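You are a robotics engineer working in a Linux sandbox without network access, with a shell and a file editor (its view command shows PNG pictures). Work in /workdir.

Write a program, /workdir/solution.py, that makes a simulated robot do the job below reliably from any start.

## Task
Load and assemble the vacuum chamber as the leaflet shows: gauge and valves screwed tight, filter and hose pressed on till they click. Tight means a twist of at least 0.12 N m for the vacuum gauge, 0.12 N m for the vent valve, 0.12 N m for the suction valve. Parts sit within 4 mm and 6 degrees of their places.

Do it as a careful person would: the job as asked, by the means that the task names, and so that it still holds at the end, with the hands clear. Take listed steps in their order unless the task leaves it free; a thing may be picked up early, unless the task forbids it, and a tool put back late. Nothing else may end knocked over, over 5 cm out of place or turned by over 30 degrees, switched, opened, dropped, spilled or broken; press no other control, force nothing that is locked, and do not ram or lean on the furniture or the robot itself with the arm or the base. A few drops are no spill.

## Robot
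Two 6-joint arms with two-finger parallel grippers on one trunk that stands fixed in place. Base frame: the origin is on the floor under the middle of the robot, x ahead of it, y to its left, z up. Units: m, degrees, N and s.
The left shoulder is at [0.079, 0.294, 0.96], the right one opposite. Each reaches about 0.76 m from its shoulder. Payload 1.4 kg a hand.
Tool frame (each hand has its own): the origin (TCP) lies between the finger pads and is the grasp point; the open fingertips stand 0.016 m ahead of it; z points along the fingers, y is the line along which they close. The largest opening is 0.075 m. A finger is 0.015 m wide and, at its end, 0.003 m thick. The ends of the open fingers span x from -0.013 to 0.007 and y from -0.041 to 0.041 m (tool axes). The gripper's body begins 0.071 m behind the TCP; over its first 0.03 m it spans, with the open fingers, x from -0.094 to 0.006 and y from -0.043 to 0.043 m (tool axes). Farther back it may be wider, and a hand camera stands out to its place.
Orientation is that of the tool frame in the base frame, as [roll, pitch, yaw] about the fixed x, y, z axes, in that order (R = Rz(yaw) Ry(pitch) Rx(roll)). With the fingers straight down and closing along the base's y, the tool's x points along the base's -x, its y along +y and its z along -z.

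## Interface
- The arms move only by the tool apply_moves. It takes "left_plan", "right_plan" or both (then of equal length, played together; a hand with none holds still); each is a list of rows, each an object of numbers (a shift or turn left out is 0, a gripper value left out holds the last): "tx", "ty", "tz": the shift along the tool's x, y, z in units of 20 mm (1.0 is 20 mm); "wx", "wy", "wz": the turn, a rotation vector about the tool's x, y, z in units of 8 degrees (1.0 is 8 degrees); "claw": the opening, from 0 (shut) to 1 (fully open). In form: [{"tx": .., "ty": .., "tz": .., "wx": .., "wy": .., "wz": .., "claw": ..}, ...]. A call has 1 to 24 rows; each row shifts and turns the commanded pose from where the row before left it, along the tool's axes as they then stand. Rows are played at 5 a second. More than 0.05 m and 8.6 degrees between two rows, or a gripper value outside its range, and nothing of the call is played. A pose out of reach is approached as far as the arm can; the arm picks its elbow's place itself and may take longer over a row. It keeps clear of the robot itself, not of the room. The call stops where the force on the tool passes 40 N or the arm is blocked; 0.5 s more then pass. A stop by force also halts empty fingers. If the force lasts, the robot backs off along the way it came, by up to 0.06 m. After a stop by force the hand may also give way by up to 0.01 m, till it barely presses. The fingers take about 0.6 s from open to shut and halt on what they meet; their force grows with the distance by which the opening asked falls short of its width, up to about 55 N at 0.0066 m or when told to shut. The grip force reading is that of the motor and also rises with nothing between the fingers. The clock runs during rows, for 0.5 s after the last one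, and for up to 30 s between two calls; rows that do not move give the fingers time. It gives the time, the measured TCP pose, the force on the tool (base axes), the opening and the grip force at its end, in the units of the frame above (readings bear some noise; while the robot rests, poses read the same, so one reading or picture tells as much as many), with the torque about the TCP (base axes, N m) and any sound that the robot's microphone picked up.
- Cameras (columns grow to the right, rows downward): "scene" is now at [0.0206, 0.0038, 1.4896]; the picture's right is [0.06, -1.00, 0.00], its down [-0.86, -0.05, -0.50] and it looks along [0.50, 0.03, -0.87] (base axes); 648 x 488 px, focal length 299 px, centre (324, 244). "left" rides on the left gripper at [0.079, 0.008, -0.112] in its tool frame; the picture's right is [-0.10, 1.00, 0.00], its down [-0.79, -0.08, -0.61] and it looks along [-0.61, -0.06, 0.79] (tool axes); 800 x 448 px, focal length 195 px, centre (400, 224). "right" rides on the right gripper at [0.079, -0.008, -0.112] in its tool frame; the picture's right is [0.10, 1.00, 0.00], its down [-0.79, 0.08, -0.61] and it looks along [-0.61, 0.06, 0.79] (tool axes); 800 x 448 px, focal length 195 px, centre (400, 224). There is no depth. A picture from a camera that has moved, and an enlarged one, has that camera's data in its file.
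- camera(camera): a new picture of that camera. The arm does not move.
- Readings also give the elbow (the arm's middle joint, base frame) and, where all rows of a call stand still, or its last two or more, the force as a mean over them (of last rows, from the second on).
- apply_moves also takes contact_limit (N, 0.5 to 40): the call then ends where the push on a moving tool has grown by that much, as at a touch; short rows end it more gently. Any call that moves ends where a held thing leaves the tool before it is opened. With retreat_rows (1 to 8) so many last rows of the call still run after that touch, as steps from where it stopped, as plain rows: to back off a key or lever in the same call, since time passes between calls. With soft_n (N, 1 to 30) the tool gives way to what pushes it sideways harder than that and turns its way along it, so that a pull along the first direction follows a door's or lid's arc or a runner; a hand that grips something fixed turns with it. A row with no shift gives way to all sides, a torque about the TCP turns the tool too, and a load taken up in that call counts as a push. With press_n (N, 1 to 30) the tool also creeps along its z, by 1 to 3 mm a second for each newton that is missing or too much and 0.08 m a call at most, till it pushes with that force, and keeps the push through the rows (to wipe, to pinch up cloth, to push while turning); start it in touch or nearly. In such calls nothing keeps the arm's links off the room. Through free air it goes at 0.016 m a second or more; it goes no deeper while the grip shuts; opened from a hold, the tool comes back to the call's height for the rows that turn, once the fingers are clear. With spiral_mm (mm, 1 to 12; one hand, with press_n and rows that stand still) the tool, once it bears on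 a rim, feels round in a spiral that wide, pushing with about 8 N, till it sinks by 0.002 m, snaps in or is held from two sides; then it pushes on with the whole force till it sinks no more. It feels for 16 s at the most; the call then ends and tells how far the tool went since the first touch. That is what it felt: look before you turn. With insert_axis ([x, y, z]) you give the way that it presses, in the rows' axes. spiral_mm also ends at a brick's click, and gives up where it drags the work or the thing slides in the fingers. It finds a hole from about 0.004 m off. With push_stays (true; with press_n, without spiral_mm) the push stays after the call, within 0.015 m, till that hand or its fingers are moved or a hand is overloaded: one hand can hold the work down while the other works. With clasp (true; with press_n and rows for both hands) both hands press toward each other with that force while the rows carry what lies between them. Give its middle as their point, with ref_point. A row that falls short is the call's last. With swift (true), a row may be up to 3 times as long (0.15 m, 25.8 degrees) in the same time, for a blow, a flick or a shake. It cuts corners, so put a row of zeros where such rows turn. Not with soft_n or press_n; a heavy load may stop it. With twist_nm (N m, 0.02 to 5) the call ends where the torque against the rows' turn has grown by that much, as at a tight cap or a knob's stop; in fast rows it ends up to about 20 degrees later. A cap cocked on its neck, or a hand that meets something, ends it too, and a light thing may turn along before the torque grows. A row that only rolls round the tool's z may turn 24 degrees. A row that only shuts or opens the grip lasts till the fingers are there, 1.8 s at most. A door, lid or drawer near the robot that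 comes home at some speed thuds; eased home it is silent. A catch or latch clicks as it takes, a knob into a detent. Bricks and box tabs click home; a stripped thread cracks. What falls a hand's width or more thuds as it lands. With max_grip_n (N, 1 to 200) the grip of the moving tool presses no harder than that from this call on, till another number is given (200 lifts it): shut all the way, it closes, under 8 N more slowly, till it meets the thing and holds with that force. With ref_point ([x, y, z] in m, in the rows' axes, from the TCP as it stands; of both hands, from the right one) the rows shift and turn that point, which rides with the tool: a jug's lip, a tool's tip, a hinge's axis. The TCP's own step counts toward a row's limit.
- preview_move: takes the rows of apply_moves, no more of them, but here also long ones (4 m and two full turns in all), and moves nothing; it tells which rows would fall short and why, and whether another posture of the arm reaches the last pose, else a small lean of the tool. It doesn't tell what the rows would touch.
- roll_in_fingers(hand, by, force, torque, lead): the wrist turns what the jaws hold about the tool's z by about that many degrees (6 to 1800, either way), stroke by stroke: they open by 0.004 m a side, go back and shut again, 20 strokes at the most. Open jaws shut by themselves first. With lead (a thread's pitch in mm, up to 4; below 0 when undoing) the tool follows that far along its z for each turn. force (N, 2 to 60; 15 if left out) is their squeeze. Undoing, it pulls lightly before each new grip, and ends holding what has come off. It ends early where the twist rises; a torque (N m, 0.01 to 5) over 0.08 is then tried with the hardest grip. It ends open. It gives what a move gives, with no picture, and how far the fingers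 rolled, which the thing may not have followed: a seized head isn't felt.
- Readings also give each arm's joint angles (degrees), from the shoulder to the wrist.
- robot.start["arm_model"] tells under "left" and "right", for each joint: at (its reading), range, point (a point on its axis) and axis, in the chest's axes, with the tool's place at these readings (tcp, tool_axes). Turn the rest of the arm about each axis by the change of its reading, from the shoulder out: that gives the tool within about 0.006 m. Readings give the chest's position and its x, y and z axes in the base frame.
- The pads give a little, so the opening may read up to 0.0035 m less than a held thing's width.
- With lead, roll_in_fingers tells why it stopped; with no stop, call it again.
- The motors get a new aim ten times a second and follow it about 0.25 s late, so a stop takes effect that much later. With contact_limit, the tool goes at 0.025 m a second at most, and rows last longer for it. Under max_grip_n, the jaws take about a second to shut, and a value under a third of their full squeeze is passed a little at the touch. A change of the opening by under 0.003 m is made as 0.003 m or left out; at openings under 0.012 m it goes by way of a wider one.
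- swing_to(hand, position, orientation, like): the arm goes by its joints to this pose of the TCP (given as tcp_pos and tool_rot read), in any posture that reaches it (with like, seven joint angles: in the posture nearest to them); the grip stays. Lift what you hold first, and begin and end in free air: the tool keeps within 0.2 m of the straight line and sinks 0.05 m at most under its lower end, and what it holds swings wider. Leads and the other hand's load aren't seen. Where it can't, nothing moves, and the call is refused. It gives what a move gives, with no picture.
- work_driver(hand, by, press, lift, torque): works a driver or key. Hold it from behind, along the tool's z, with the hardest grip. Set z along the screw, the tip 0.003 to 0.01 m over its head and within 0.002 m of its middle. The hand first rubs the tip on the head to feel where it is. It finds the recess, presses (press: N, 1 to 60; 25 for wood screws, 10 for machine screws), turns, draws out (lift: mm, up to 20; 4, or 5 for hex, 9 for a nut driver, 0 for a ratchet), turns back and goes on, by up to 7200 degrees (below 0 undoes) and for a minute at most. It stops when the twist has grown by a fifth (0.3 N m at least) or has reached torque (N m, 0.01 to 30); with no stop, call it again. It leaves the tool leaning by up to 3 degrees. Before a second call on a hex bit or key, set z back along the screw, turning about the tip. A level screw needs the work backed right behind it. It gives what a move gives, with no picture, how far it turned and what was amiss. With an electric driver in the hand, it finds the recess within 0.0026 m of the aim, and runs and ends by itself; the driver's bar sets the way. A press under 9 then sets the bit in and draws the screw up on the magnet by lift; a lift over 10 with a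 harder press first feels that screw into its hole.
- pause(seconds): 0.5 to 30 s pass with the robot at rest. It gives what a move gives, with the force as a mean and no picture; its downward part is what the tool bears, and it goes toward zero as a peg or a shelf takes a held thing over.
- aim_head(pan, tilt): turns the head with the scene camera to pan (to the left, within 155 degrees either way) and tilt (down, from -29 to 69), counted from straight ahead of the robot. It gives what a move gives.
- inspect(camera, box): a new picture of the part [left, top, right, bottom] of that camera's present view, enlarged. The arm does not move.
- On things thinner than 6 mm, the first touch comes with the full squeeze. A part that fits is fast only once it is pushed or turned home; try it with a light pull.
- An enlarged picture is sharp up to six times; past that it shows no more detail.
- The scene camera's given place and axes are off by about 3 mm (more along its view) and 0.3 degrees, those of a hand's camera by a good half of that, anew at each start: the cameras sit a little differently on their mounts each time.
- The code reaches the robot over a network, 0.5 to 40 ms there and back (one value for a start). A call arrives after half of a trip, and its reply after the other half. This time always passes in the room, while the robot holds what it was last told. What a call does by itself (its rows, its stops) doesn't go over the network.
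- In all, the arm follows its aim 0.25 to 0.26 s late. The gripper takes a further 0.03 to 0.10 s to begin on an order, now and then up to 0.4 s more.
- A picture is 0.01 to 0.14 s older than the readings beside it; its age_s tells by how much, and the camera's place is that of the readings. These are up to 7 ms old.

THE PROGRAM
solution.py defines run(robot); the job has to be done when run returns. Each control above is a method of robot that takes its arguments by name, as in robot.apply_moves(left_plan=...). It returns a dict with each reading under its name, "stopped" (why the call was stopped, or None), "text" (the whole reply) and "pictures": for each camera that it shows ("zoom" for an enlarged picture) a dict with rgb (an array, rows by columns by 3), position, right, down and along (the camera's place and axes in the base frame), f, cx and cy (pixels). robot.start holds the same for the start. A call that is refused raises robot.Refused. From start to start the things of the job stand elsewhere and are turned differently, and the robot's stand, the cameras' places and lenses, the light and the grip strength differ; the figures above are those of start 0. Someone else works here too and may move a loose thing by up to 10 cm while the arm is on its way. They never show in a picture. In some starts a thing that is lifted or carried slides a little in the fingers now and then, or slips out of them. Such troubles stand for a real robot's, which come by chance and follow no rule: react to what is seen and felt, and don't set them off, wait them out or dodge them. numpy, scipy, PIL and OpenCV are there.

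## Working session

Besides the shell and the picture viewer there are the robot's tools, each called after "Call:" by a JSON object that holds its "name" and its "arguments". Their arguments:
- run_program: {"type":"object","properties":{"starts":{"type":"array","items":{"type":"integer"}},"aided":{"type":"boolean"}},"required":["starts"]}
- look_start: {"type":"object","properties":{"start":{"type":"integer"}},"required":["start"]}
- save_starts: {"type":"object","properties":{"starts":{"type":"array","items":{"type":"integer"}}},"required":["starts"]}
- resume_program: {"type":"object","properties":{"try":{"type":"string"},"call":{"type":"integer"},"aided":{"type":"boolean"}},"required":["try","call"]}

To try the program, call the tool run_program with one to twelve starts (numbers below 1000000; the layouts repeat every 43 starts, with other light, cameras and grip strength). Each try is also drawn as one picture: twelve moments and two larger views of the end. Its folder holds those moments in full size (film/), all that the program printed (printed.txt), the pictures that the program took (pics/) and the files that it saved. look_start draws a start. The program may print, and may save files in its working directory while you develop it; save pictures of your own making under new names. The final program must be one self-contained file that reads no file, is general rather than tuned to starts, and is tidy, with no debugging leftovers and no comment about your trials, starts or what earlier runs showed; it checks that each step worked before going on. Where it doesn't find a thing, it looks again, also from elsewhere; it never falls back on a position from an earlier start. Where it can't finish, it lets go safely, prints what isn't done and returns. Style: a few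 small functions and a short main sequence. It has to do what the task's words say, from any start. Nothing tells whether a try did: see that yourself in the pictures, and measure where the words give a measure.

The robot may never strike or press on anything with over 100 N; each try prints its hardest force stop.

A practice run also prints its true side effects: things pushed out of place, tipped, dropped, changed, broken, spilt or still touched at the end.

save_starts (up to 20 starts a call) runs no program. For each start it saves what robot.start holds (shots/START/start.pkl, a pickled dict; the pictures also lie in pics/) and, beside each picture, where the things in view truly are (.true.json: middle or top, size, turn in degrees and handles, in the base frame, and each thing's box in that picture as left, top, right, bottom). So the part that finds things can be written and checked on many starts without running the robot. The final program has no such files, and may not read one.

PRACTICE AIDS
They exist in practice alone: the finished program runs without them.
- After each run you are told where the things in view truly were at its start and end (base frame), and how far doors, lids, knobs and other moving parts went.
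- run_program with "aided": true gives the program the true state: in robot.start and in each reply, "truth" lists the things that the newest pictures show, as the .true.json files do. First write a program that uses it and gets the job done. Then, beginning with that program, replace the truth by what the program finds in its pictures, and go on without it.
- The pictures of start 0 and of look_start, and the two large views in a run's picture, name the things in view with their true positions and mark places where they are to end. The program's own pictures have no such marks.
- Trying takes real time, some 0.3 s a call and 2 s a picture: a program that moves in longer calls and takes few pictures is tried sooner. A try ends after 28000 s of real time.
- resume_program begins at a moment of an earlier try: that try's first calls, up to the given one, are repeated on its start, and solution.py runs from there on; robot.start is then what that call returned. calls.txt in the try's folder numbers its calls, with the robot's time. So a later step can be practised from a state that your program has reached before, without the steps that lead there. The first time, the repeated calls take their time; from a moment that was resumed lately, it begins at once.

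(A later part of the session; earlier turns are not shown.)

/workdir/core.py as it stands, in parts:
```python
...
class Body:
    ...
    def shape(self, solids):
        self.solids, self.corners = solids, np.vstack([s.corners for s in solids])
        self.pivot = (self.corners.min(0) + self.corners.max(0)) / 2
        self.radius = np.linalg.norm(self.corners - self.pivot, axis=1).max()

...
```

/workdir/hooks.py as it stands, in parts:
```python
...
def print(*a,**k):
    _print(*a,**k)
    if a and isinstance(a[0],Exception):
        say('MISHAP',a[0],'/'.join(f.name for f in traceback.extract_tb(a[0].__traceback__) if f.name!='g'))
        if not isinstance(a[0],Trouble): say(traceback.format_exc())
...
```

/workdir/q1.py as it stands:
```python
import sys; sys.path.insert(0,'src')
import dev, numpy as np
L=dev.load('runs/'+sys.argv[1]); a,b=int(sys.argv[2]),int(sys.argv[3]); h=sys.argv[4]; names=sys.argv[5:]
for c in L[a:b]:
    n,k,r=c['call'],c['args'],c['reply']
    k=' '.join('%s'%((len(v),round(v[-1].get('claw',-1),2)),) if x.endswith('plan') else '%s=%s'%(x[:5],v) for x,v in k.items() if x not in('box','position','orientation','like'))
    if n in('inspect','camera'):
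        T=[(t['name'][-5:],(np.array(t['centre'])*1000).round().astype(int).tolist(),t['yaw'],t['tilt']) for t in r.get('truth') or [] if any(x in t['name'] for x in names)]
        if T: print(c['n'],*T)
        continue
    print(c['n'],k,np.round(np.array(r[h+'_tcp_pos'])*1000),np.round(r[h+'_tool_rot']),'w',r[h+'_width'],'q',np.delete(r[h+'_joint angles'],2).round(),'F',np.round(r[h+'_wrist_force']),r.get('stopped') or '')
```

```bash
cd /workdir && awk '/DONE vent valve/{f=1} f' runs/037_start6/out.txt | grep -v "TypeError\|search $\|STATE\|clear_hands" | cut -c1-200 | sed -n '1,8p;28,80p'; python q1.py 037_start6 794 830 left coupler
```

```text
[735 1354s] DONE vent valve cpu 347
[735 1354s] > approach filter
[737 1371s]  < inspect_part right filter ('f0737_part_filter.jpg [0.82]', '[-4.6 -4.5  0.4] tilt 94/92')
[737 1371s] < approach filter right [ 402. -407.  758.] pitch -4 yaw -53 cost 1.9 open 42 hold [-9.   0.8 20. ] -> right [333.  82. 760.] pitch -2 yaw 140
[737 1371s] > pick
[740 1388s]  < inspect_part right filter ('f0740_part_filter.jpg [0.81]', '[-4.3 -4.2  0.1] tilt 94/92')
[744 1394s]  < inspect_load right ('f0744_load_filter.jpg [0.67]', '[-4.4 -4.3  1. ] tilt 93/90', 'w 16.5')
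[744 1394s] > lay_down right
[785 1478s]   < inspect_chamber right lid ('f0785_base_lid.jpg [0.66, 0.0, 0.0, 0.0, 0.0, 0.0]', '[-4.4 -0.6 23.2] tilt 0/0', 'yaw -93.5/-94.0', 'rel [ 47.8 -27.9  63.1]')
[786 1478s]  < inspect_place right lid foot [-0.4 -0.2 63.3] true [-0.7 -0.1 65.6]
[786 1478s] > push_home right lid
[787 1480s]  press 3 off [ 0.2 -2.  -1.3] deg 0.4 F [1.4, 1.0, 4.5] w 16.5 None
[788 1480s]  press 7 off [-0.6 -1.1 -2.5] deg 0.8 F [-0.6, -0.5, 6.7] w 16.5 None
[789 1481s]  press 11 off [-0.1 -1.7 -3.6] deg 1.0 F [2.6, 0.8, 12.5] w 16.5 None
[790 1482s]  TEXT heard: snap
[790 1482s]  press 15 off [ 0.1 -1.2 -5.2] deg 1.0 F [2.7, 0.7, 16.1] w 16.5 None
[794 1487s] > true_up lid
[794 1487s] DONE filter cpu 380
[794 1487s] > approach coupler
[794 1487s]  TROUBLE in approach no hand can take the coupler toward its place
[794 1487s] > shift_aside coupler
[794 1487s]  > move_roughly
[799 1509s]   TEXT stopped in row 6 (left hand): the force on the tool changed by as much as was asked; the commanded pose now lies on the row's line, as far along as the tool got
[801 1512s]   TROUBLE in move_roughly the fingers missed the coupler
[801 1512s]  TROUBLE in shift_aside the fingers missed the coupler
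[801 1512s] MISHAP the fingers missed the coupler do_stage/attempt/attempt/shift_aside/move_roughly
[814 1519s] < survey pump ? leaf 14 pot 4 hold 45 coup 9
[814 1519s] > approach coupler
[814 1519s]  TROUBLE in approach no hand can take the coupler toward its place
[814 1519s] > shift_aside coupler
[814 1519s]  > move_roughly
[819 1563s]   TROUBLE in move_roughly the fingers missed the coupler
[819 1563s]  TROUBLE in shift_aside the fingers missed the coupler
[819 1563s] MISHAP the fingers missed the coupler do_stage/attempt/attempt/shift_aside/move_roughly
[832 1570s] < survey pump ? leaf 14 pot 4 hold 45 coup 9
[832 1570s] > approach coupler
[832 1570s]  TROUBLE in approach no hand can take the coupler toward its place
[832 1570s] > shift_aside coupler
[832 1570s]  > move_roughly
[837 1607s]   TROUBLE in move_roughly the fingers missed the coupler
[837 1607s]  TROUBLE in shift_aside the fingers missed the coupler
[837 1607s] MISHAP the fingers missed the coupler do_stage/attempt/attempt/shift_aside/move_roughly
[850 1614s] < survey pump ? leaf 14 pot 4 hold 45 coup 16
[850 1614s] > approach coupler
[852 1638s]  < inspect_part left coupler ('f0852_part_coupler.jpg [0.73]', '[-6.9 -9.  -0. ] tilt 90/90')
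[852 1638s]  TROUBLE in approach no hand can take the coupler toward its place
[852 1638s] > shift_aside coupler
[852 1638s]  > move_roughly
[857 1660s]   TROUBLE in move_roughly the fingers missed the coupler
[857 1660s]  TROUBLE in shift_aside the fingers missed the coupler
[857 1660s] MISHAP the fingers missed the coupler do_stage/attempt/attempt/shift_aside/move_roughly
[870 1667s] < survey pump ? leaf 14 pot 4 hold 45 coup 16
[870 1667s] > approach coupler
[872 1689s]  < inspect_part left coupler ('f0872_part_coupler.jpg [0.56]', '[  0.1 -14.5  -0. ] tilt 79/90')
[872 1689s] < approach coupler left [210. 343. 760.] pitch -30 yaw 50 cost 3.9 open 40 hold [-4.9  9.3 16.4] -> left [342.  87. 763.] pitch -13 yaw 50
[872 1689s] > pick
[875 1700s]  < inspect_part left coupler ('f0875_part_coupler.jpg [0.76]', '[-8.4 -6.5 -0.9] tilt 90/90')
[876 1702s]  TEXT stops so far: 1, the hardest at 40 N | stopped in row 4 (left hand): the force on the tool passed its limit at 40 N (the readings are from after the stop); the 
[877 1702s]  TEXT stops so far: 1, the hardest at 40 N
[877 1702s]  TROUBLE in pick the left hand was stopped
[877 1702s] MISHAP the left hand was stopped do_stage/attempt/attempt/press_on/bring/fetch/pick/creep
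794 (6, -1) [182. 565. 998.] [ 180.   15. -115.] w 0.0238 q [-65.   0. 100.  65.  90.  -0.] F [-0. -0.  0.] 
795 (16, -1) [182. 565. 998.] [ 180.   15. -115.] w 0.0238 q [-65.   0. 100.  65.  90.  -0.] F [-0. -1.  1.] 
796 (14, 0.43) [207. 208. 813.] [ 168.  -33. -120.] w 0.0319 q [  0.  25. 134.  49.  69.  52.] F [-0.  0.  0.] 
797 (15, -1) [204. 206. 794.] [ 168.  -33. -119.] w 0.0319 q [  0.  29. 135.  44.  69.  52.] F [-1. -0.  2.] 
798 (15, -1) [211. 206. 793.] [ 168.  -33. -120.] w 0.0319 q [  0.  30. 134.  44.  69.  52.] F [-1.  0.  2.] 
799 (6, -1) conta=10 [208. 205. 773.] [ 167.  -34. -119.] w 0.0316 q [  0.  35. 134.  40.  68.  52.] F [0. 1. 0.] stopped in row 6 (left hand): the force on the tool changed by as much as was asked; the commanded pose now lies on the row's line, as far along as the tool got
800 hand=left [208. 205. 773.] [ 167.  -34. -119.] w 0.0319 q [  0.  35. 134.  40.  68.  52.] F [0. 1. 0.] 
801 (2, 0.0) max_g=20 [208. 205. 773.] [ 167.  -34. -119.] w 0.0 q [  0.  35. 134.  40.  68.  52.] F [-0.  0. -0.] 
802 (1, -1) [208. 205. 773.] [ 167.  -34. -119.] w 0.0 q [  0.  35. 134.  40.  68.  52.] F [-0. -0.  0.] 
803 (2, 0.16) max_g=200 [208. 204. 773.] [ 167.  -34. -119.] w 0.0119 q [  0.  35. 134.  40.  68.  52.] F [-0. -0. -0.] 
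804 (7, -1) [210. 204. 833.] [ 168.  -34. -119.] w 0.0119 q [  0.  22. 132.  54.  68.  52.] F [ 0.  1. -1.] 
805 (14, -1) [184. 565. 994.] [ 180.   14. -115.] w 0.0119 q [-65.   1. 100.  65.  90.   0.] F [-0.  0.  1.] 
806 ('upler', [200, 349, 751], -118.0, 90)
807 ('upler', [200, 349, 751], -118.0, 90)
808 ('upler', [200, 349, 751], -118.0, 90)
809 ('upler', [200, 349, 751], -118.0, 90)
810 ('upler', [200, 349, 751], -118.0, 90)
811 ('upler', [200, 349, 751], -118.0, 90)
812 ('upler', [200, 349, 751], -118.0, 90)
813 ('upler', [200, 349, 751], -118.0, 90)
814 ('upler', [200, 349, 751], -118.0, 90)
815 (14, 0.43) [209. 208. 811.] [ 168.  -33. -120.] w 0.0319 q [ -0.  25. 134.  48.  69.  52.] F [1. 2. 1.] 
816 (15, -1) [206. 205. 793.] [ 167.  -33. -119.] w 0.0319 q [  1.  30. 135.  44.  68.  52.] F [-1. -0.  1.] 
817 (15, -1) [208. 203. 793.] [ 168.  -33. -119.] w 0.0319 q [  1.  30. 135.  44.  68.  53.] F [-2. -0.  2.] 
818 (6, -1) conta=10 [212. 203. 772.] [ 168.  -34. -119.] w 0.0319 q [  0.  35. 134.  40.  68.  52.] F [-0.  1.  7.] 
819 (2, 0.0) max_g=20 [218. 199. 769.] [ 170.  -34. -120.] w 0.0 q [  1.  36. 133.  38.  66.  52.] F [0. 0. 4.] 
820 (1, -1) [218. 198. 771.] [ 170.  -35. -119.] w 0.0 q [  1.  36. 133.  38.  66.  52.] F [-1. -0.  1.] 
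821 (2, 0.16) max_g=200 [217. 198. 771.] [ 170.  -35. -119.] w 0.0119 q [  0.  36. 133.  39.  66.  52.] F [-0.  1.  2.] 
822 (6, -1) [220. 198. 833.] [ 171.  -35. -119.] w 0.0119 q [  0.  22. 132.  53.  66.  52.] F [-1.  0. -1.] 
823 (14, -1) [184. 564. 993.] [-180.   14. -115.] w 0.0119 q [-65.   0. 100.  65.  90.   0.] F [ 0.  1. -1.] 
824 ('upler', [200, 349, 751], -123.0, 90)
825 ('upler', [200, 349, 751], -123.0, 90)
826 ('upler', [200, 349, 751], -123.0, 90)
827 ('upler', [200, 349, 751], -123.0, 90)
828 ('upler', [200, 349, 751], -123.0, 90)
829 ('upler', [200, 349, 751], -123.0, 90)
```

```bash
cd /workdir && awk '/\[877 /{f=1} f' runs/037_start6/out.txt | grep -v "TypeError\|search $\|STATE\|clear_hands" | cut -c1-200 | head -50; python q1.py 037_start6 870 880 left coupler; ls runs/037_start6/film | head -20; ls runs/037_start6 | grep "f08[5-9]\|f09"
```

```text
[877 1702s]  TEXT stops so far: 1, the hardest at 40 N
[877 1702s]  TROUBLE in pick the left hand was stopped
[877 1702s] MISHAP the left hand was stopped do_stage/attempt/attempt/press_on/bring/fetch/pick/creep
[878 1703s]  TEXT stops so far: 1, the hardest at 40 N
[879 1704s]  TEXT stops so far: 1, the hardest at 40 N
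[880 1706s]  TEXT stops so far: 1, the hardest at 40 N
[881 1710s]  TEXT stops so far: 1, the hardest at 40 N
[890 1710s] < survey pump ? leaf 14 pot 4 hold 45 coup 16
[890 1710s] > approach coupler
[891 1739s]  TEXT stops so far: 1, the hardest at 40 N
[892 1739s]  < inspect_part left coupler ('f0892_part_coupler.jpg [0.75]', '[-6.7 -8.5  0.2] tilt 90/90')
[892 1739s]  TROUBLE in approach no hand can take the coupler toward its place
[892 1739s] > shift_aside coupler
[892 1739s]  > move_roughly
[893 1751s]   TEXT stops so far: 1, the hardest at 40 N
[894 1754s]   TEXT stops so far: 1, the hardest at 40 N
[895 1758s]   TEXT stops so far: 1, the hardest at 40 N
[896 1760s]   TEXT stops so far: 1, the hardest at 40 N
[897 1762s]   TEXT stops so far: 1, the hardest at 40 N
[897 1762s]   TROUBLE in move_roughly the fingers missed the coupler
[897 1762s]  TROUBLE in shift_aside the fingers missed the coupler
[897 1762s] MISHAP the fingers missed the coupler do_stage/attempt/attempt/shift_aside/move_roughly
[898 1763s]  TEXT stops so far: 1, the hardest at 40 N
[899 1764s]  TEXT stops so far: 1, the hardest at 40 N
[900 1766s]  TEXT stops so far: 1, the hardest at 40 N
[901 1769s]  TEXT stops so far: 1, the hardest at 40 N
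[910 1769s] < survey pump ? leaf 14 pot 4 hold 45 coup 9
[910 1769s] > approach coupler
[910 1769s]  TROUBLE in approach no hand can take the coupler toward its place
[910 1769s] > shift_aside coupler
[910 1769s]  > move_roughly
[911 1799s]   TEXT stops so far: 1, the hardest at 40 N
[912 1803s]   TEXT stops so far: 1, the hardest at 40 N
[913 1806s]   TEXT stops so far: 1, the hardest at 40 N
[914 1808s]   TEXT stops so far: 1, the hardest at 40 N
[915 1811s]   TEXT stops so far: 1, the hardest at 40 N
[915 1811s]   TROUBLE in move_roughly the fingers missed the coupler
[915 1811s]  TROUBLE in shift_aside the fingers missed the coupler
[915 1811s] MISHAP the fingers missed the coupler do_stage/attempt/attempt/shift_aside/move_roughly
[916 1812s]  TEXT stops so far: 1, the hardest at 40 N
[917 1813s]  TEXT stops so far: 1, the hardest at 40 N
[918 1814s]  TEXT stops so far: 1, the hardest at 40 N
[919 1818s]  TEXT stops so far: 1, the hardest at 40 N
[928 1818s] < survey pump ? leaf 14 pot 4 hold 45 coup 9
[928 1818s] > approach coupler
[928 1818s]  TROUBLE in approach no hand can take the coupler toward its place
[928 1818s] > shift_aside coupler
[928 1818s]  > move_roughly
[929 1852s]   TEXT stops so far: 1, the hardest at 40 N
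[930 1855s]   TEXT stops so far: 1, the hardest at 40 N
870 ('upler', [200, 349, 751], -127.0, 90)
871 (11, 0.53) [216. 342. 815.] [ 168.  -32. -125.] w 0.04 q [-26.  33. 121.  60.  86.  25.] F [-1.  1.  1.] 
872 ('upler', [200, 349, 751], -127.0, 90)
873 (15, -1) [211. 340. 795.] [ 167.  -33. -124.] w 0.04 q [-26.  36. 122.  57.  86.  25.] F [-0.  0.  1.] 
874 (15, -1) [214. 341. 795.] [ 168.  -33. -124.] w 0.04 q [-26.  36. 122.  57.  86.  25.] F [-1.  0.  1.] 
875 ('upler', [200, 349, 751], -127.0, 90)
876 (23, -1) [202. 329. 773.] [ 152.  -34. -108.] w 0.04 q [-25.  46. 119.  58.  88.  37.] F [-1.  1.  2.] stopped in row 4 (left hand): the force on the tool passed its limit at 40 N (the readings are from after the stop); the commanded pose is now the measured one
877 hand=left [202. 330. 773.] [ 152.  -34. -108.] w 0.04 q [-25.  46. 119.  58.  88.  37.] F [0. 1. 1.] 
878 (1, -1) [202. 329. 773.] [ 152.  -34. -108.] w 0.04 q [-25.  46. 119.  58.  88.  37.] F [ 0. -1.  0.] 
879 (2, 0.69) max_g=200 [200. 330. 777.] [ 150.  -34. -107.] w 0.0519 q [-25.  46. 119.  60.  88.  38.] F [-1.  1.  1.] 
00_0s.png
01_83s.png
02_124s.png
03_239s.png
04_375s.png
05_556s.png
06_780s.png
07_1074s.png
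08_1326s.png
09_1570s.png
10_1711s.png
11_1863s.png
f0852_part_coupler.jpg
f0872_part_coupler.jpg
f0875_part_coupler.jpg
f0892_part_coupler.jpg
```

View /workdir/runs/037_start6/film.png

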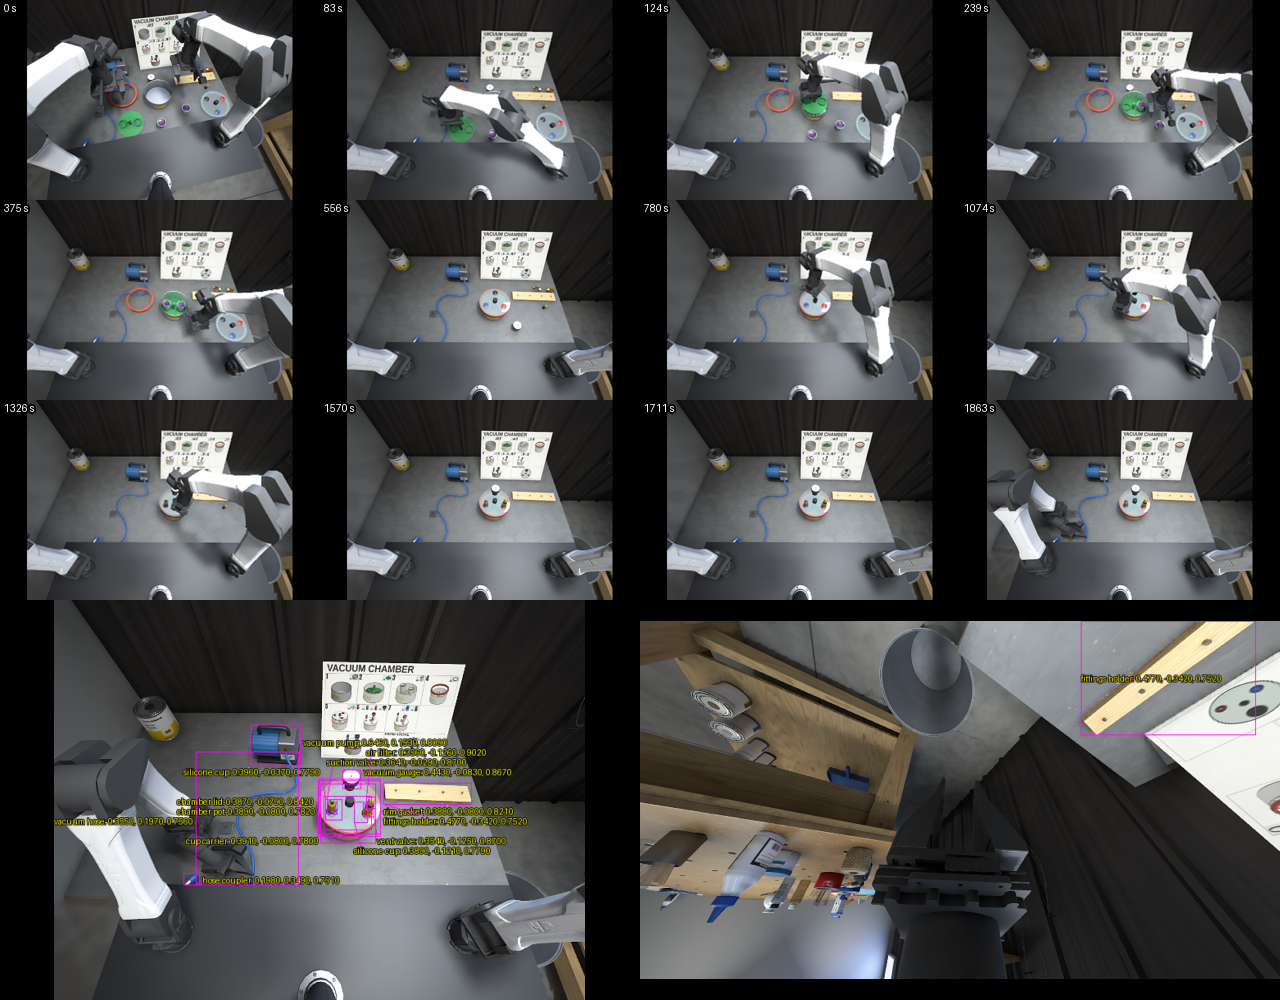

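```bash
cd /workdir && cat crop.py | head -20; python - <<'E'
import cv2
a=cv2.imread('runs/037_start6/film/11_1863s.png'); print(a.shape)
b=cv2.imread('runs/037_start6/film/09_1570s.png')
h,w=a.shape[:2]
ca=cv2.resize(a[int(h*.4):int(h*.8),int(w*.1):int(w*.5)],None,fx=2.4,fy=2.4,interpolation=cv2.INTER_CUBIC); cb=cv2.resize(b[int(h*.4):int(h*.8),int(w*.1):int(w*.5)],None,fx=2.4,fy=2.4,interpolation=cv2.INTER_CUBIC)
c=cv2.imread('runs/037_start6/f0875_part_coupler.jpg'); c=cv2.resize(c,(c.shape[1]*ca.shape[0]//c.shape[0],ca.shape[0]))
cv2.imwrite('v/m.jpg',cv2.hconcat([cb,ca,c]))
E
```

```text
import sys,cv2,glob,numpy as np
ims=[]
for s in sys.argv[1:]:
    f=glob.glob('shots/%s/pics/*scene.png'%s)[0]; im=cv2.imread(f)[10:330,90:590]; im=cv2.resize(cv2.convertScaleAbs(im,alpha=min(2,120/np.median(im))),None,fx=1.55,fy=1.55,interpolation=cv2.INTER_CUBIC); cv2.putText(im,s,(5,25),0,0.9,(0,255,255),2); ims.append(im)
ims+=[ims[0]*0]*(len(ims)%2); cv2.imwrite('v/m.jpg',np.vstack([np.hstack(ims[i:i+2]) for i in range(0,len(ims),2)]))
(400, 640, 3)
```

View /workdir/v/m.jpg

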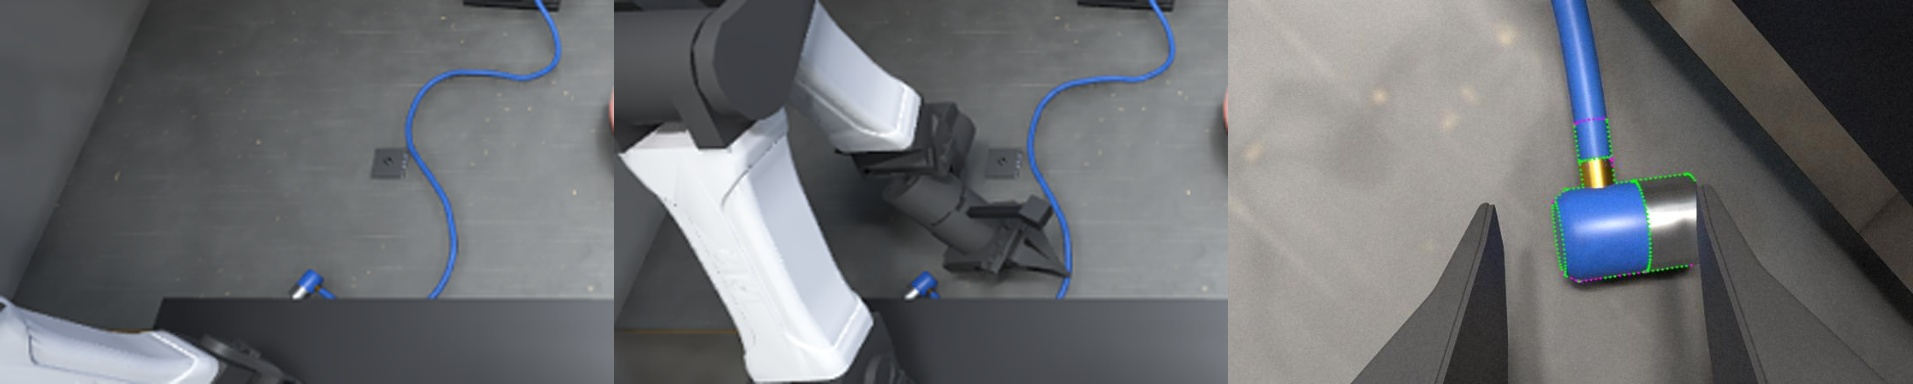

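```bash
cd /workdir && f(){ awk -v a=$2 -v b=$3 '{n=substr($1,2)+0} n>=a&&n<=b' runs/037_start$1/out.txt | grep -v "TypeError\|search $\|STATE\|clear_hands\|stops so far: ., the hardest at 40 N$\|inspect_place.*False" | cut -c1-${W:-180}; }; echo ==17; f 17 0 400 | grep -v "inspect_chamber\|inspect_load\|> pick\|line_up" | head -70; echo ==31; f 31 60 175 | head -60
```

```text
==17
[12 7s]  < search suction valve 0.29 [270.9 616.9   3.2] tilt 94/91
[12 7s] < survey carr 3 gask 4 pump ? leaf ? firs 3 seco 4 lid 5 pot 5 hold 6 gaug 5 suct 673 vent 7 filt 8 coup 6
[21 56s] < calibrate left (array([-0.4, -0. , -0.6, -2.6, -2.5,  0.1]), array([-0.2,  2.8,  4. ]))
[30 75s] < calibrate right (array([ 0.1,  0.2, -0.8, -0.5,  0. ,  2.9]), array([-0.1,  4.3,  1.7]))
[30 75s] > lift_hose_off carrier
[30 75s]  > move_roughly
[33 85s]   TEXT stopped in row 6 (left hand): the force on the tool changed by as much as was asked; the commanded pose now lies on the row's line, as far along as the tool got
[35 88s]   TROUBLE in move_roughly the fingers missed the hose
[35 88s]  TROUBLE in lift_hose_off the fingers missed the hose
[35 88s] MISHAP the fingers missed the hose do_stage/attempt/attempt/load_carrier/uncover/lift_hose_off/move_roughly
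[48 95s]  < search suction valve 0.29 [270.5 616.8   3.2] tilt 94/91
[48 95s] < survey carr 3 gask 4 pump ? leaf 19 firs 3 seco 4 lid 6 pot 5 hold 6 gaug 5 suct 673 vent 7 filt 8 coup 6
[48 95s] > lift_hose_off carrier
[48 95s]  > move_roughly
[54 142s]   TEXT stops so far: 1, the hardest at 40 N | stopped in row 1 (left hand): the force on the tool passed its limit at 40 N (the readings are from after the stop); the 
[71 155s]  < search suction valve 0.29 [267.1 615.1   4.3] tilt 99/91
[71 155s] < survey carr 3 gask 4 pump ? leaf 19 firs 3 seco 4 lid 6 pot 5 hold 6 gaug 5 suct 670 vent 7 filt 8 coup 6
[71 155s] > lift_hose_off carrier
[71 155s]  > move_roughly
[75 198s]   TEXT stops so far: 2, the hardest at 40 N | stopped in row 6 (left hand): the force on the tool passed its limit at 40 N (the readings are from after the stop); the 
[78 202s]   TEXT stops so far: 2, the hardest at 40 N | stopped in row 6 (left hand): the held thing left the tool; the commanded pose is now the measured one
[79 203s]   TROUBLE in move_roughly the hose has slipped out of the fingers
[79 203s]  TROUBLE in lift_hose_off the hose has slipped out of the fingers
[79 203s] MISHAP the hose has slipped out of the fingers do_stage/attempt/attempt/load_carrier/uncover/lift_hose_off/move_roughly/rise/line/line/play/recover
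[92 209s]  < search suction valve 0.29 [270.4 616.6   3.2] tilt 94/91
[92 209s] < survey carr 3 gask 4 pump ? leaf 19 firs 3 seco 4 lid 6 pot 5 hold 6 gaug 5 suct 673 vent 7 filt 8 coup 9
[92 209s] > lift_hose_off carrier
[92 209s]  > move_roughly
[96 251s]   TROUBLE in move_roughly the fingers missed the hose
[96 251s]  TROUBLE in lift_hose_off the fingers missed the hose
[96 251s] MISHAP the fingers missed the hose do_stage/attempt/attempt/load_carrier/uncover/lift_hose_off/move_roughly
[109 257s]  < search suction valve 0.29 [270.8 617.    3.2] tilt 94/91
[109 257s] < survey carr 3 gask 4 pump ? leaf 19 firs 3 seco 4 lid 6 pot 5 hold 6 gaug 6 suct 673 vent 7 filt 8 coup 5
[109 257s] > lift_hose_off carrier
[109 257s]  > move_roughly
[130 318s]  < search suction valve 0.28 [269.8 616.4   3.3] tilt 95/91
[130 318s] < survey carr 3 gask 4 pump ? leaf 19 firs 3 seco 4 lid 6 pot 5 hold 6 gaug 5 suct 672 vent 7 filt 8 coup 6
[130 318s] > approach carrier
[132 350s]  < inspect_part left carrier ('f0132_part_carrier.jpg [0.7]', '[-3.3  3.  -1.2] tilt 0/0')
[132 350s] < approach carrier left [378. 240. 795.] pitch 20 yaw 6 cost 0.4 open 39 hold [ 0.  0. 57.] -> left [466.  47. 803.] pitch 20 yaw 3
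[134 354s]  < inspect_part left carrier ('f0134_part_carrier.jpg [0.71]', '[-3.1  3.6 -0.9] tilt 0/0')
[155 389s] < sits left carrier pot (True, 'f0155_sits_carrier.jpg [0.48]', '[-1.8  0.8 -0.8] tilt 0/0', array([0.1, 0.8, 0. ]))
[155 389s] DONE carrier cpu 217
[155 389s] > approach first cup
[157 402s]  < inspect_part left first cup ('f0157_part_first_cup.jpg [0.78]', '[-4.2  0.5  0. ] tilt 1/0')
[157 402s] < approach first cup left [321.  77. 789.] pitch 10 yaw 0 cost 0.4 open 67 hold [ 0.  0. 50.] -> left [467.  89. 798.] pitch 10 yaw -85
[159 412s]  < inspect_part left first cup ('f0159_part_first_cup.jpg [0.75]', '[-4.1  0.9  0.2] tilt 1/0')
[177 443s] < sits left first cup carrier (True, 'f0177_sits_first_cup.jpg [0.78]', '[-2.2  0.9  0.6] tilt 0/0', array([-0.3, -0.5,  0. ]))
[177 443s] DONE first cup cpu 238
[177 443s] > approach second cup
[179 456s]  < inspect_part left second cup ('f0179_part_second_cup.jpg [0.9]', '[-3.2  1.8  1.5] tilt 0/0')
[179 456s] < approach second cup left [296.  -0. 797.] pitch -10 yaw -120 cost 0.6 open 69 hold [ 0.  0. 56.] -> left [473.   5. 806.] pitch -10 yaw 84
[182 469s]  < inspect_part left second cup ('f0182_part_second_cup.jpg [0.73]', '[-3.2  2.1  1.6] tilt 0/0')
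[207 517s] < sits left second cup carrier (True, 'f0207_sits_second_cup.jpg [0.59]', '[-2.4 -0.5  0.1] tilt 0/0', array([0.3, 0.4, 0. ]))
[207 517s] DONE second cup cpu 256
[217 522s]  < search suction valve 0.29 [269.9 616.4   3.4] tilt 95/91
[217 522s] < survey gask 4 pump ? leaf 19 lid 6 pot 1 hold 6 gaug 5 suct 672 vent 7 filt 8 coup 6
[217 522s] FWD gauge cpu 289
[217 522s] > look_from left
[226 556s] < search suction valve 0.61 [-6.1  7.7  4.2] tilt 95/91
[226 556s] > draw_pot_off suction valve
[226 556s] > approach suction valve
[226 556s]  TROUBLE in approach no hand can take the suction valve toward its place
[226 556s] > shift_aside suction valve
[226 556s]  TROUBLE in shift_aside no hand can get at the suction valve
[226 556s] MISHAP no hand can get at the suction valve do_stage/attempt/attempt/shift_aside
[236 577s]  < search suction valve 0.29 [270.7 616.9   3.2] tilt 94/91
[236 577s] < survey gask 4 pump ? leaf 19 lid 6 pot 1 hold 6 gaug 5 suct 673 vent 7 filt 8 coup 6
[236 577s] FWD vent valve cpu 341
[236 577s] FWD filter cpu 341
==31
[60 169s]  < inspect_load right ('f0060_load_carrier.jpg [0.67]', '[-4.2 -0.1  5.5] tilt 1/1', 'w 14.6')
[61 172s] > line_up right pot
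[62 172s]   < inspect_load right ('f0062_load_carrier.jpg [0.66]', '[-1.5 -2.4  1.5] tilt 1/1', 'w 14.6')
[63 172s]   < inspect_chamber right pot ('f0063_base_pot.jpg [0.39]', '[-0.6 -2.8  1.9] tilt 0/0', 'yaw -90.5/-90.0', 'rel [-48.    9.6 108. ]')
[67 183s]   < inspect_load right ('f0067_load_carrier.jpg [0.67]', '[-2.2 -2.4  0.3] tilt 0/0', 'w 14.6')
[68 183s]   < inspect_chamber right pot ('f0068_base_pot.jpg [0.42]', '[-2.1 -2.3  2.2] tilt 0/0', 'yaw -90.5/-90.0', 'rel [ 0.2  1.9 91.6]')
[71 191s]   < inspect_load right ('f0071_load_carrier.jpg [0.66]', '[-2.  -2.6  0.8] tilt 0/1', 'w 14.6')
[72 191s]   < inspect_chamber right pot ('f0072_base_pot.jpg [0.41]', '[-2.  -2.6  2.3] tilt 0/0', 'yaw -90.5/-90.0', 'rel [-1. -0. 92.]')
[77 200s]  < inspect_chamber right pot ('f0077_base_pot.jpg [0.51]', '[-1.5 -3.1  2.8] tilt 0/0', 'yaw -90.5/-90.0', None)
[78 200s] < sits right carrier pot (True, 'f0078_sits_carrier.jpg [0.57]', '[-1.1 -3.3  0.3] tilt 0/0', array([-0.8,  0.3,  0. ]))
[78 200s] DONE carrier cpu 91
[78 200s] > approach first cup
[80 216s]  < inspect_part right first cup ('f0080_part_first_cup.jpg [0.86]', '[-4.7 -2.5  0.9] tilt 0/0')
[80 216s] < approach first cup right [ 213. -123.  809.] pitch -10 yaw 15 cost 1.8 open 70 hold [ 0.7  0.2 68.9] -> right [ 373. -129.  818.] pitch -10 yaw 105
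[80 216s] > pick
[83 236s]  < inspect_part right first cup ('f0083_part_first_cup.jpg [0.85]', '[-4.6 -2.4  1. ] tilt 0/0')
[87 242s]  < inspect_load right ('f0087_load_first_cup.jpg [0.79]', '[-4.6 -2.1  1.3] tilt 5/5', 'w 42.9')
[88 248s] > line_up right carrier
[89 248s]   < inspect_load right ('f0089_load_first_cup.jpg [0.73]', '[-0.3 -4.2  1.8] tilt 1/1', 'w 42.9')
[90 248s]   < inspect_chamber right carrier ('f0090_base_carrier.jpg [0.7, 0.44]', '[ 0.1 -4.5 -0.1] tilt 0/0', 'yaw -90.7/-90.0', 'rel [ 39.4  -0.6 102. ]')
[94 259s]   < inspect_load right ('f0094_load_first_cup.jpg [0.74]', '[-1.3 -3.1  1.7] tilt 0/1', 'w 42.9')
[95 259s]   < inspect_chamber right carrier ('f0095_base_carrier.jpg [0.6, 0.38]', '[-1.  -3.1  0.6] tilt 0/0', 'yaw -90.3/-90.0', 'rel [43.   0.8 22.1]')
[97 263s]   < inspect_load right ('f0097_load_first_cup.jpg [0.74]', '[-1.7 -3.   1.7] tilt 0/1', 'w 42.9')
[98 263s]   < inspect_chamber right carrier ('f0098_base_carrier.jpg [0.6, 0.37]', '[-1.2 -2.6  0.9] tilt 0/0', 'yaw -90.1/-90.0', 'rel [42.5  0.6 20.9]')
[103 269s]  < inspect_chamber right carrier ('f0103_base_carrier.jpg [0.57, 0.44]', '[-0.4 -4.1  0.2] tilt 0/0', 'yaw -90.1/-90.0', None)
[104 269s] < sits right first cup carrier (True, 'f0104_sits_first_cup.jpg [0.61]', '[-0.8 -4.5 -0. ] tilt 0/0', array([-0.1, -0.7,  0. ]))
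[104 269s] DONE first cup cpu 118
[104 269s] > approach second cup
[106 282s]  < inspect_part right second cup ('f0106_part_second_cup.jpg [0.86]', '[-3.4 -3.7  0.2] tilt 0/0')
[106 282s] < approach second cup right [ 226. -212.  804.] pitch -10 yaw 0 cost 1.6 open 70 hold [ 0.  0. 65.] -> right [375. -46. 814.] pitch -10 yaw -70
[106 282s] > pick
[109 297s]  < inspect_part right second cup ('f0109_part_second_cup.jpg [0.86]', '[-3.9 -3.5  0.2] tilt 0/0')
[112 303s]  TEXT stopped in row 5 (right hand): the held thing left the tool; the commanded pose is now the measured one
[113 304s]  TROUBLE in pick the second cup has slipped out of the fingers
[113 304s] MISHAP the second cup has slipped out of the fingers do_stage/attempt/attempt/load_cup/seat/bring/fetch/pick/rise/line/line/play/recover
[126 311s]  < search second cup 0.73 [-1.3 -3.   0.7] tilt 0/0
[126 311s]  < search filter 0.40 [343.2  36.7   3.3] tilt 108/92
[126 311s]  < search coupler 0.00 none
[126 311s] < survey gask 5 pump ? leaf 13 seco 3 lid 2 pot 3 hold 2 gaug 13 suct 6 vent 4 filt 345 coup ---
[126 311s] > approach second cup
[129 347s]  < inspect_part right second cup ('f0129_part_second_cup.jpg [0.96]', '[-1.8 -2.   1.1] tilt 0/0')
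[129 347s] < approach second cup right [ 374. -128.  806.] pitch -10 yaw 90 cost 0.6 open 69 hold [ 0.  0. 56.] -> right [375. -46. 805.] pitch -10 yaw -80
[129 347s] > pick
[131 360s]  < inspect_part right second cup ('f0131_part_second_cup.jpg [0.95]', '[-2.2 -3.1  1. ] tilt 0/0')
[135 367s]  < inspect_load right ('f0135_load_second_cup.jpg [0.75]', '[-3.1 -2.8  1.7] tilt 1/1', 'w 42.6')
[137 374s] > line_up right carrier
[138 374s]   < inspect_load right ('f0138_load_second_cup.jpg [0.7]', '[-2.3 -1.7 -0.4] tilt 1/1', 'w 42.6')
[139 374s]   < inspect_chamber right carrier ('f0139_base_carrier.jpg [0.67, 0.01, 0.44]', '[-0.9 -0.7 -0.9] tilt 0/0', 'yaw -89.9/-90.0', 'rel [-38.7   2.1 103.6]')
[142 382s]   < inspect_load right ('f0142_load_second_cup.jpg [0.67]', '[-2.2 -0.2  0.3] tilt 0/1', 'w 42.6')
[143 382s]   < inspect_chamber right carrier ('f0143_base_carrier.jpg [0.51, 0.25, 0.43]', '[-1.5 -0.1  0.4] tilt 0/0', 'yaw -89.8/-90.0', 'rel [-40.9   0.5  20. ]')
[146 390s]   < inspect_load right ('f0146_load_second_cup.jpg [0.67]', '[-3.2 -0.6  0.3] tilt 0/1', 'w 42.6')
[147 390s]   < inspect_chamber right carrier ('f0147_base_carrier.jpg [0.5, 0.21, 0.43]', '[-1.6 -0.1  0.4] tilt 0/0', 'yaw -89.9/-90.0', 'rel [-41.5  -0.6  22. ]')
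[152 396s]  < inspect_chamber right carrier ('f0152_base_carrier.jpg [0.51, 0.07, 0.41]', '[-0.9 -0.3  0.5] tilt 0/0', 'yaw -89.7/-90.0', None)
[153 396s] < sits right second cup carrier (True, 'f0153_sits_second_cup.jpg [0.82]', '[-2.1 -0.9  0.3] tilt 0/0', array([0.1, 0.7, 0. ]))
[153 396s] DONE second cup cpu 187
[163 401s]  < search coupler 0.25 [ 264.8 -260.1    4.5] tilt 95/90
[163 401s] < survey gask 5 pump ? leaf 13 lid 2 pot 1 hold 2 gaug 13 suct 6 vent 4 filt 345 coup 371
[163 401s] FWD gauge cpu 223
[163 401s] FWD suction valve cpu 225
[163 401s] FWD vent valve cpu 226
```

```bash
cd /workdir && cat case.py; cat mock.py; ls runs/037_start17 runs/037_start27 runs/037_start25 | grep state | tr '\n' ' '
```

```text
"""replays saved look calls offline"""
import sys,io,pickle,glob; sys.path.insert(0,'/workdir/src')
import core,dev; from core import *
G=vars(core)
class L(pickle.Unpickler):
    def persistent_load(s,n): return G.get(n)
TRUE={'pot':'chamber pot','carrier':'cup carrier','first cup':'silicone cup','second cup':'silicone cup','gasket':'rim gasket','lid':'chamber lid','gauge':'vacuum gauge','filter':'air filter','coupler':'hose coupler','holder':'fittings holder'}
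def load(f):
    name,blob,taken,truth=pickle.load(open(f,'rb')); B,a,k,_=L(io.BytesIO(blob)).load()
    pics=[Picture(cv2.imdecode(p,1),f_,c,Body(T)) for p,f_,c,T in taken]; it=iter(pics*3)
    Arm.look=lambda s,points=None: next(it)
    return name,B,a,k,pics,truth
def err(p,truth):
    t=min([t for t in truth if t['name']==TRUE.get(p.name,p.name)],key=lambda t:length(t['centre']-p.middle)); return ((p.middle-t['centre'])*1000).round(1)
def overlay(pic,B,parts): return dev.draw(pic,[Outline(pic,b,B.blockers()) for b in parts],gain=min(2.5,110/np.median(pic.rgb)))
"""dry run of the whole job with ideal arms, on surveyed layouts"""
from d1 import *; import core, traceback, glob, io, os
G=vars(core); out=[]; clock=[0.0]; VERB=os.environ.get('V')
def say(x):
    out.append(x)
    if VERB: print('%5d'%clock[0],x,flush=True)
def txt(arm,T): return '%s%+.0f'%(arm.hand[0],np.degrees(np.arctan2(-T[2,0],-T[2,2])))
def play(self,aims,opening=None,**o):
    poses=between([self.aim,*aims],0.045,8.3); clock[0]+=0.2*(len(poses)-1)+0.5*(1+(len(poses)-2)//24)
    q=solve_arm(self.hand,poses[-1])
    if q is None: raise Trouble('MOCK reach')
    self.aim=self.read=poses[-1]; self.q=q; self.reply={'text':'','time_s':0}
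    if opening is not None:
        self.width=opening
        if opening==0:
            clock[0]+=1; p=min([p for p in B.known() if p.holds and p.name!='pot' and p.T is not None],key=lambda p:min(abs(length(carry(inv(p.T),self.tool[:3,3])-[0,0,h[1]/1000])-h[0]/1000)+(p.base is not None and p.name=='gasket') for h in p.holds))
            self.width=(p.holds[0][2]/1000 if p.level or abs(self.tool[:3,1]@p.axis)<0.7 else 2*p.pivot[2])-0.001
def aim_for(self,q,drive=0,press=0):
    if press>17 and self.load: self.load.clicked=True
    return chain(self.hand,np.clip(q,*JOINT_RANGE.T))[0]
Arm.play=play; Arm.aim_for=aim_for; Arm.look=lambda *a:None
def load_(b,a): a.load.T=a.tool@a.held
def part_(b,a,p):
    if not p.level and p.hull[:,2].min()<TABLE+0.02 and 100<angle(p.axis,UP)<110:
        T=p.T; p.T=lying_at(p,p.middle,turn(np.cross(UP,p.axis),p.rests[0]-angle(p.axis,UP))@T[:3,:3])
def sits_(b,a,p,base,off,*k): p.T=base.T@off; return True
_wind=wind
def wind_(arm,start,sweep,loose):
    g,s=_wind(arm,start,sweep,loose); return g,0.86*1080-loose+g>1040
def survey_(b):
    park(b); b.parts['lid'].base and setattr(b,'spots',SP)
def stop(b,p,m):
    if under_hose(b,p.p,p.corners[:,0].max()-0.004)>=10:
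        say('HOSE')
        try: m(b,p)
        except OutOfReach: say('LEAD'); lead_hose_away(b,p); b.hose=Cloud([])
        if p.name=='carrier': b.hose=Cloud([])
G.update(inspect_load=load_,inspect_part=part_,inspect_chamber=lambda *a:0,inspect_place=lambda b,a,*k:load_(b,a),sits=sits_,wind=wind_,survey=survey_,spin_to_fit=lambda *a:0,uncover=stop)
def wrap_(name,f):
    old=G[name]
    def g(*a,**k):
        f(*a,**k); return old(*a,**k)
    G[name]=g
wrap_('pick',lambda b,g,*a:say(txt(g.arm,g.part.T@g.pose)))
wrap_('lay_down',lambda b,a,goal:say(('^' if goal[2,2]>0.9 else '_')+(str(goal[:3,3].round(2)) if VERB else '')))
wrap_('move_roughly',lambda b,g,goal,*a:say('rough %s %s open %.0f to %s'%(txt(g.arm,g.part.T@g.pose),(g.part.T@g.pose)[:3,3].round(2),1000*g.opening,(goal@g.pose)[:3,3].round(2))))
wrap_('draw_pot_off',lambda b,p:say('POT'))
wrap_('line_up',lambda b,a,base,o:say('>'+txt(a,base.T@o@inv(a.held))[1:]))
wrap_('true_up',lambda b,lid:setattr(lid,'T',yawed(lid.T,-4)) if len(lid.solids)>24 else 0)
class L(pickle.Unpickler):
    def persistent_load(s,n): return G.get(n)
def layout(n):
    b=setup(0); f=sorted(glob.glob('runs/03[2-5]_start%d/state_*.pkl'%n),key=lambda f:int(f.split('_')[-1][:-4]))
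    if os.path.exists('v/survey%d.pkl'%n): Ts,h,b.spots,b.area=pickle.load(open('v/survey%d.pkl'%n,'rb'))
    else: o,_=L(open(f[0],'rb')).load(); Ts,h,b.spots,b.area={k:p.T for k,p in o.parts.items()},o.hose.points,o.spots,o.area
    b.hose=Cloud(h)
    if n==17: Ts['suction valve']=frame(turn(UP,90)@turn([0,1,0],91),(0.595,0.005,0.751)); b.area=Delaunay([carry(T,b.parts[k].pivot)[:2] for k,T in Ts.items()]); b.spots=b.spots[b.area.find_simplex(b.spots[:,:2])>=0]
    for k,T in Ts.items(): b.parts[k].T=T
    return b
if __name__=='__main__':
  for n in map(int,sys.argv[1:]):
    B=b=layout(n); [setattr(p,'score',1) for p in b.known()]; del out[:]; clock[0]=0; t0=time.time()
    g=np.array([(x,y,TABLE) for x in np.arange(0.2,0.7,0.036) for y in np.arange(-0.5,0.6,0.036)]); SP=g[(b.area.find_simplex(g[:,None,:2]+ring_points(0.02,0,4)[:,:2])>=0).all(1)]
    for step,names in STAGES:
        if step is screw_on: survey_(b)
        for name in names:
            if os.environ.get('UPTO') and name==os.environ['UPTO']: break
            p=b.parts[name]; say(('|' if step is not bring_forward else '~')+name[:4])
            if p.T is None: say('UNSEEN'); p.T=frame(p=(0.3,-0.3,TABLE))
            try:
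                p.score=b.parts['pot'].score=1
                try: attempt(b,step,p)
                except OutOfReach: say('SHIFTED'); b.hose=Cloud([]) if name=='coupler' else b.hose; attempt(b,step,p)
            except Trouble as e:
                say('FAIL(%s: %s)'%('/'.join(f.name for f in traceback.extract_tb(e.__traceback__)[1:] if f.name not in('g','stop')),e))
                for a in b.arms: a.load=None
                try: clear_hands(b)
                except Trouble as e: say('FAIL2(%s)'%e)
                if step in (screw_on,press_on) and p.T is not None: p.T=b.parts['lid'].T@stud_of(p,20.7 if step is screw_on else 61.4); b.parts['lid'].absorb(p)
        if os.environ.get('UPTO') in names: break
    print(n,'%.0fs/%.0fs'%(time.time()-t0,clock[0]),' '.join(out),flush=True)
state_109.pkl state_155.pkl state_177.pkl state_217.pkl state_236.pkl state_255.pkl state_290.pkl state_30.pkl state_48.pkl state_92.pkl state_137.pkl state_146.pkl state_155.pkl state_164.pkl state_173.pkl state_240.pkl state_282.pkl state_30.pkl state_356.pkl state_493.pkl state_58.pkl state_94.pkl state_114.pkl state_155.pkl state_182.pkl state_210.pkl state_237.pkl state_267.pkl state_29.pkl state_312.pkl state_365.pkl state_382.pkl state_52.pkl state_76.pkl 
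```

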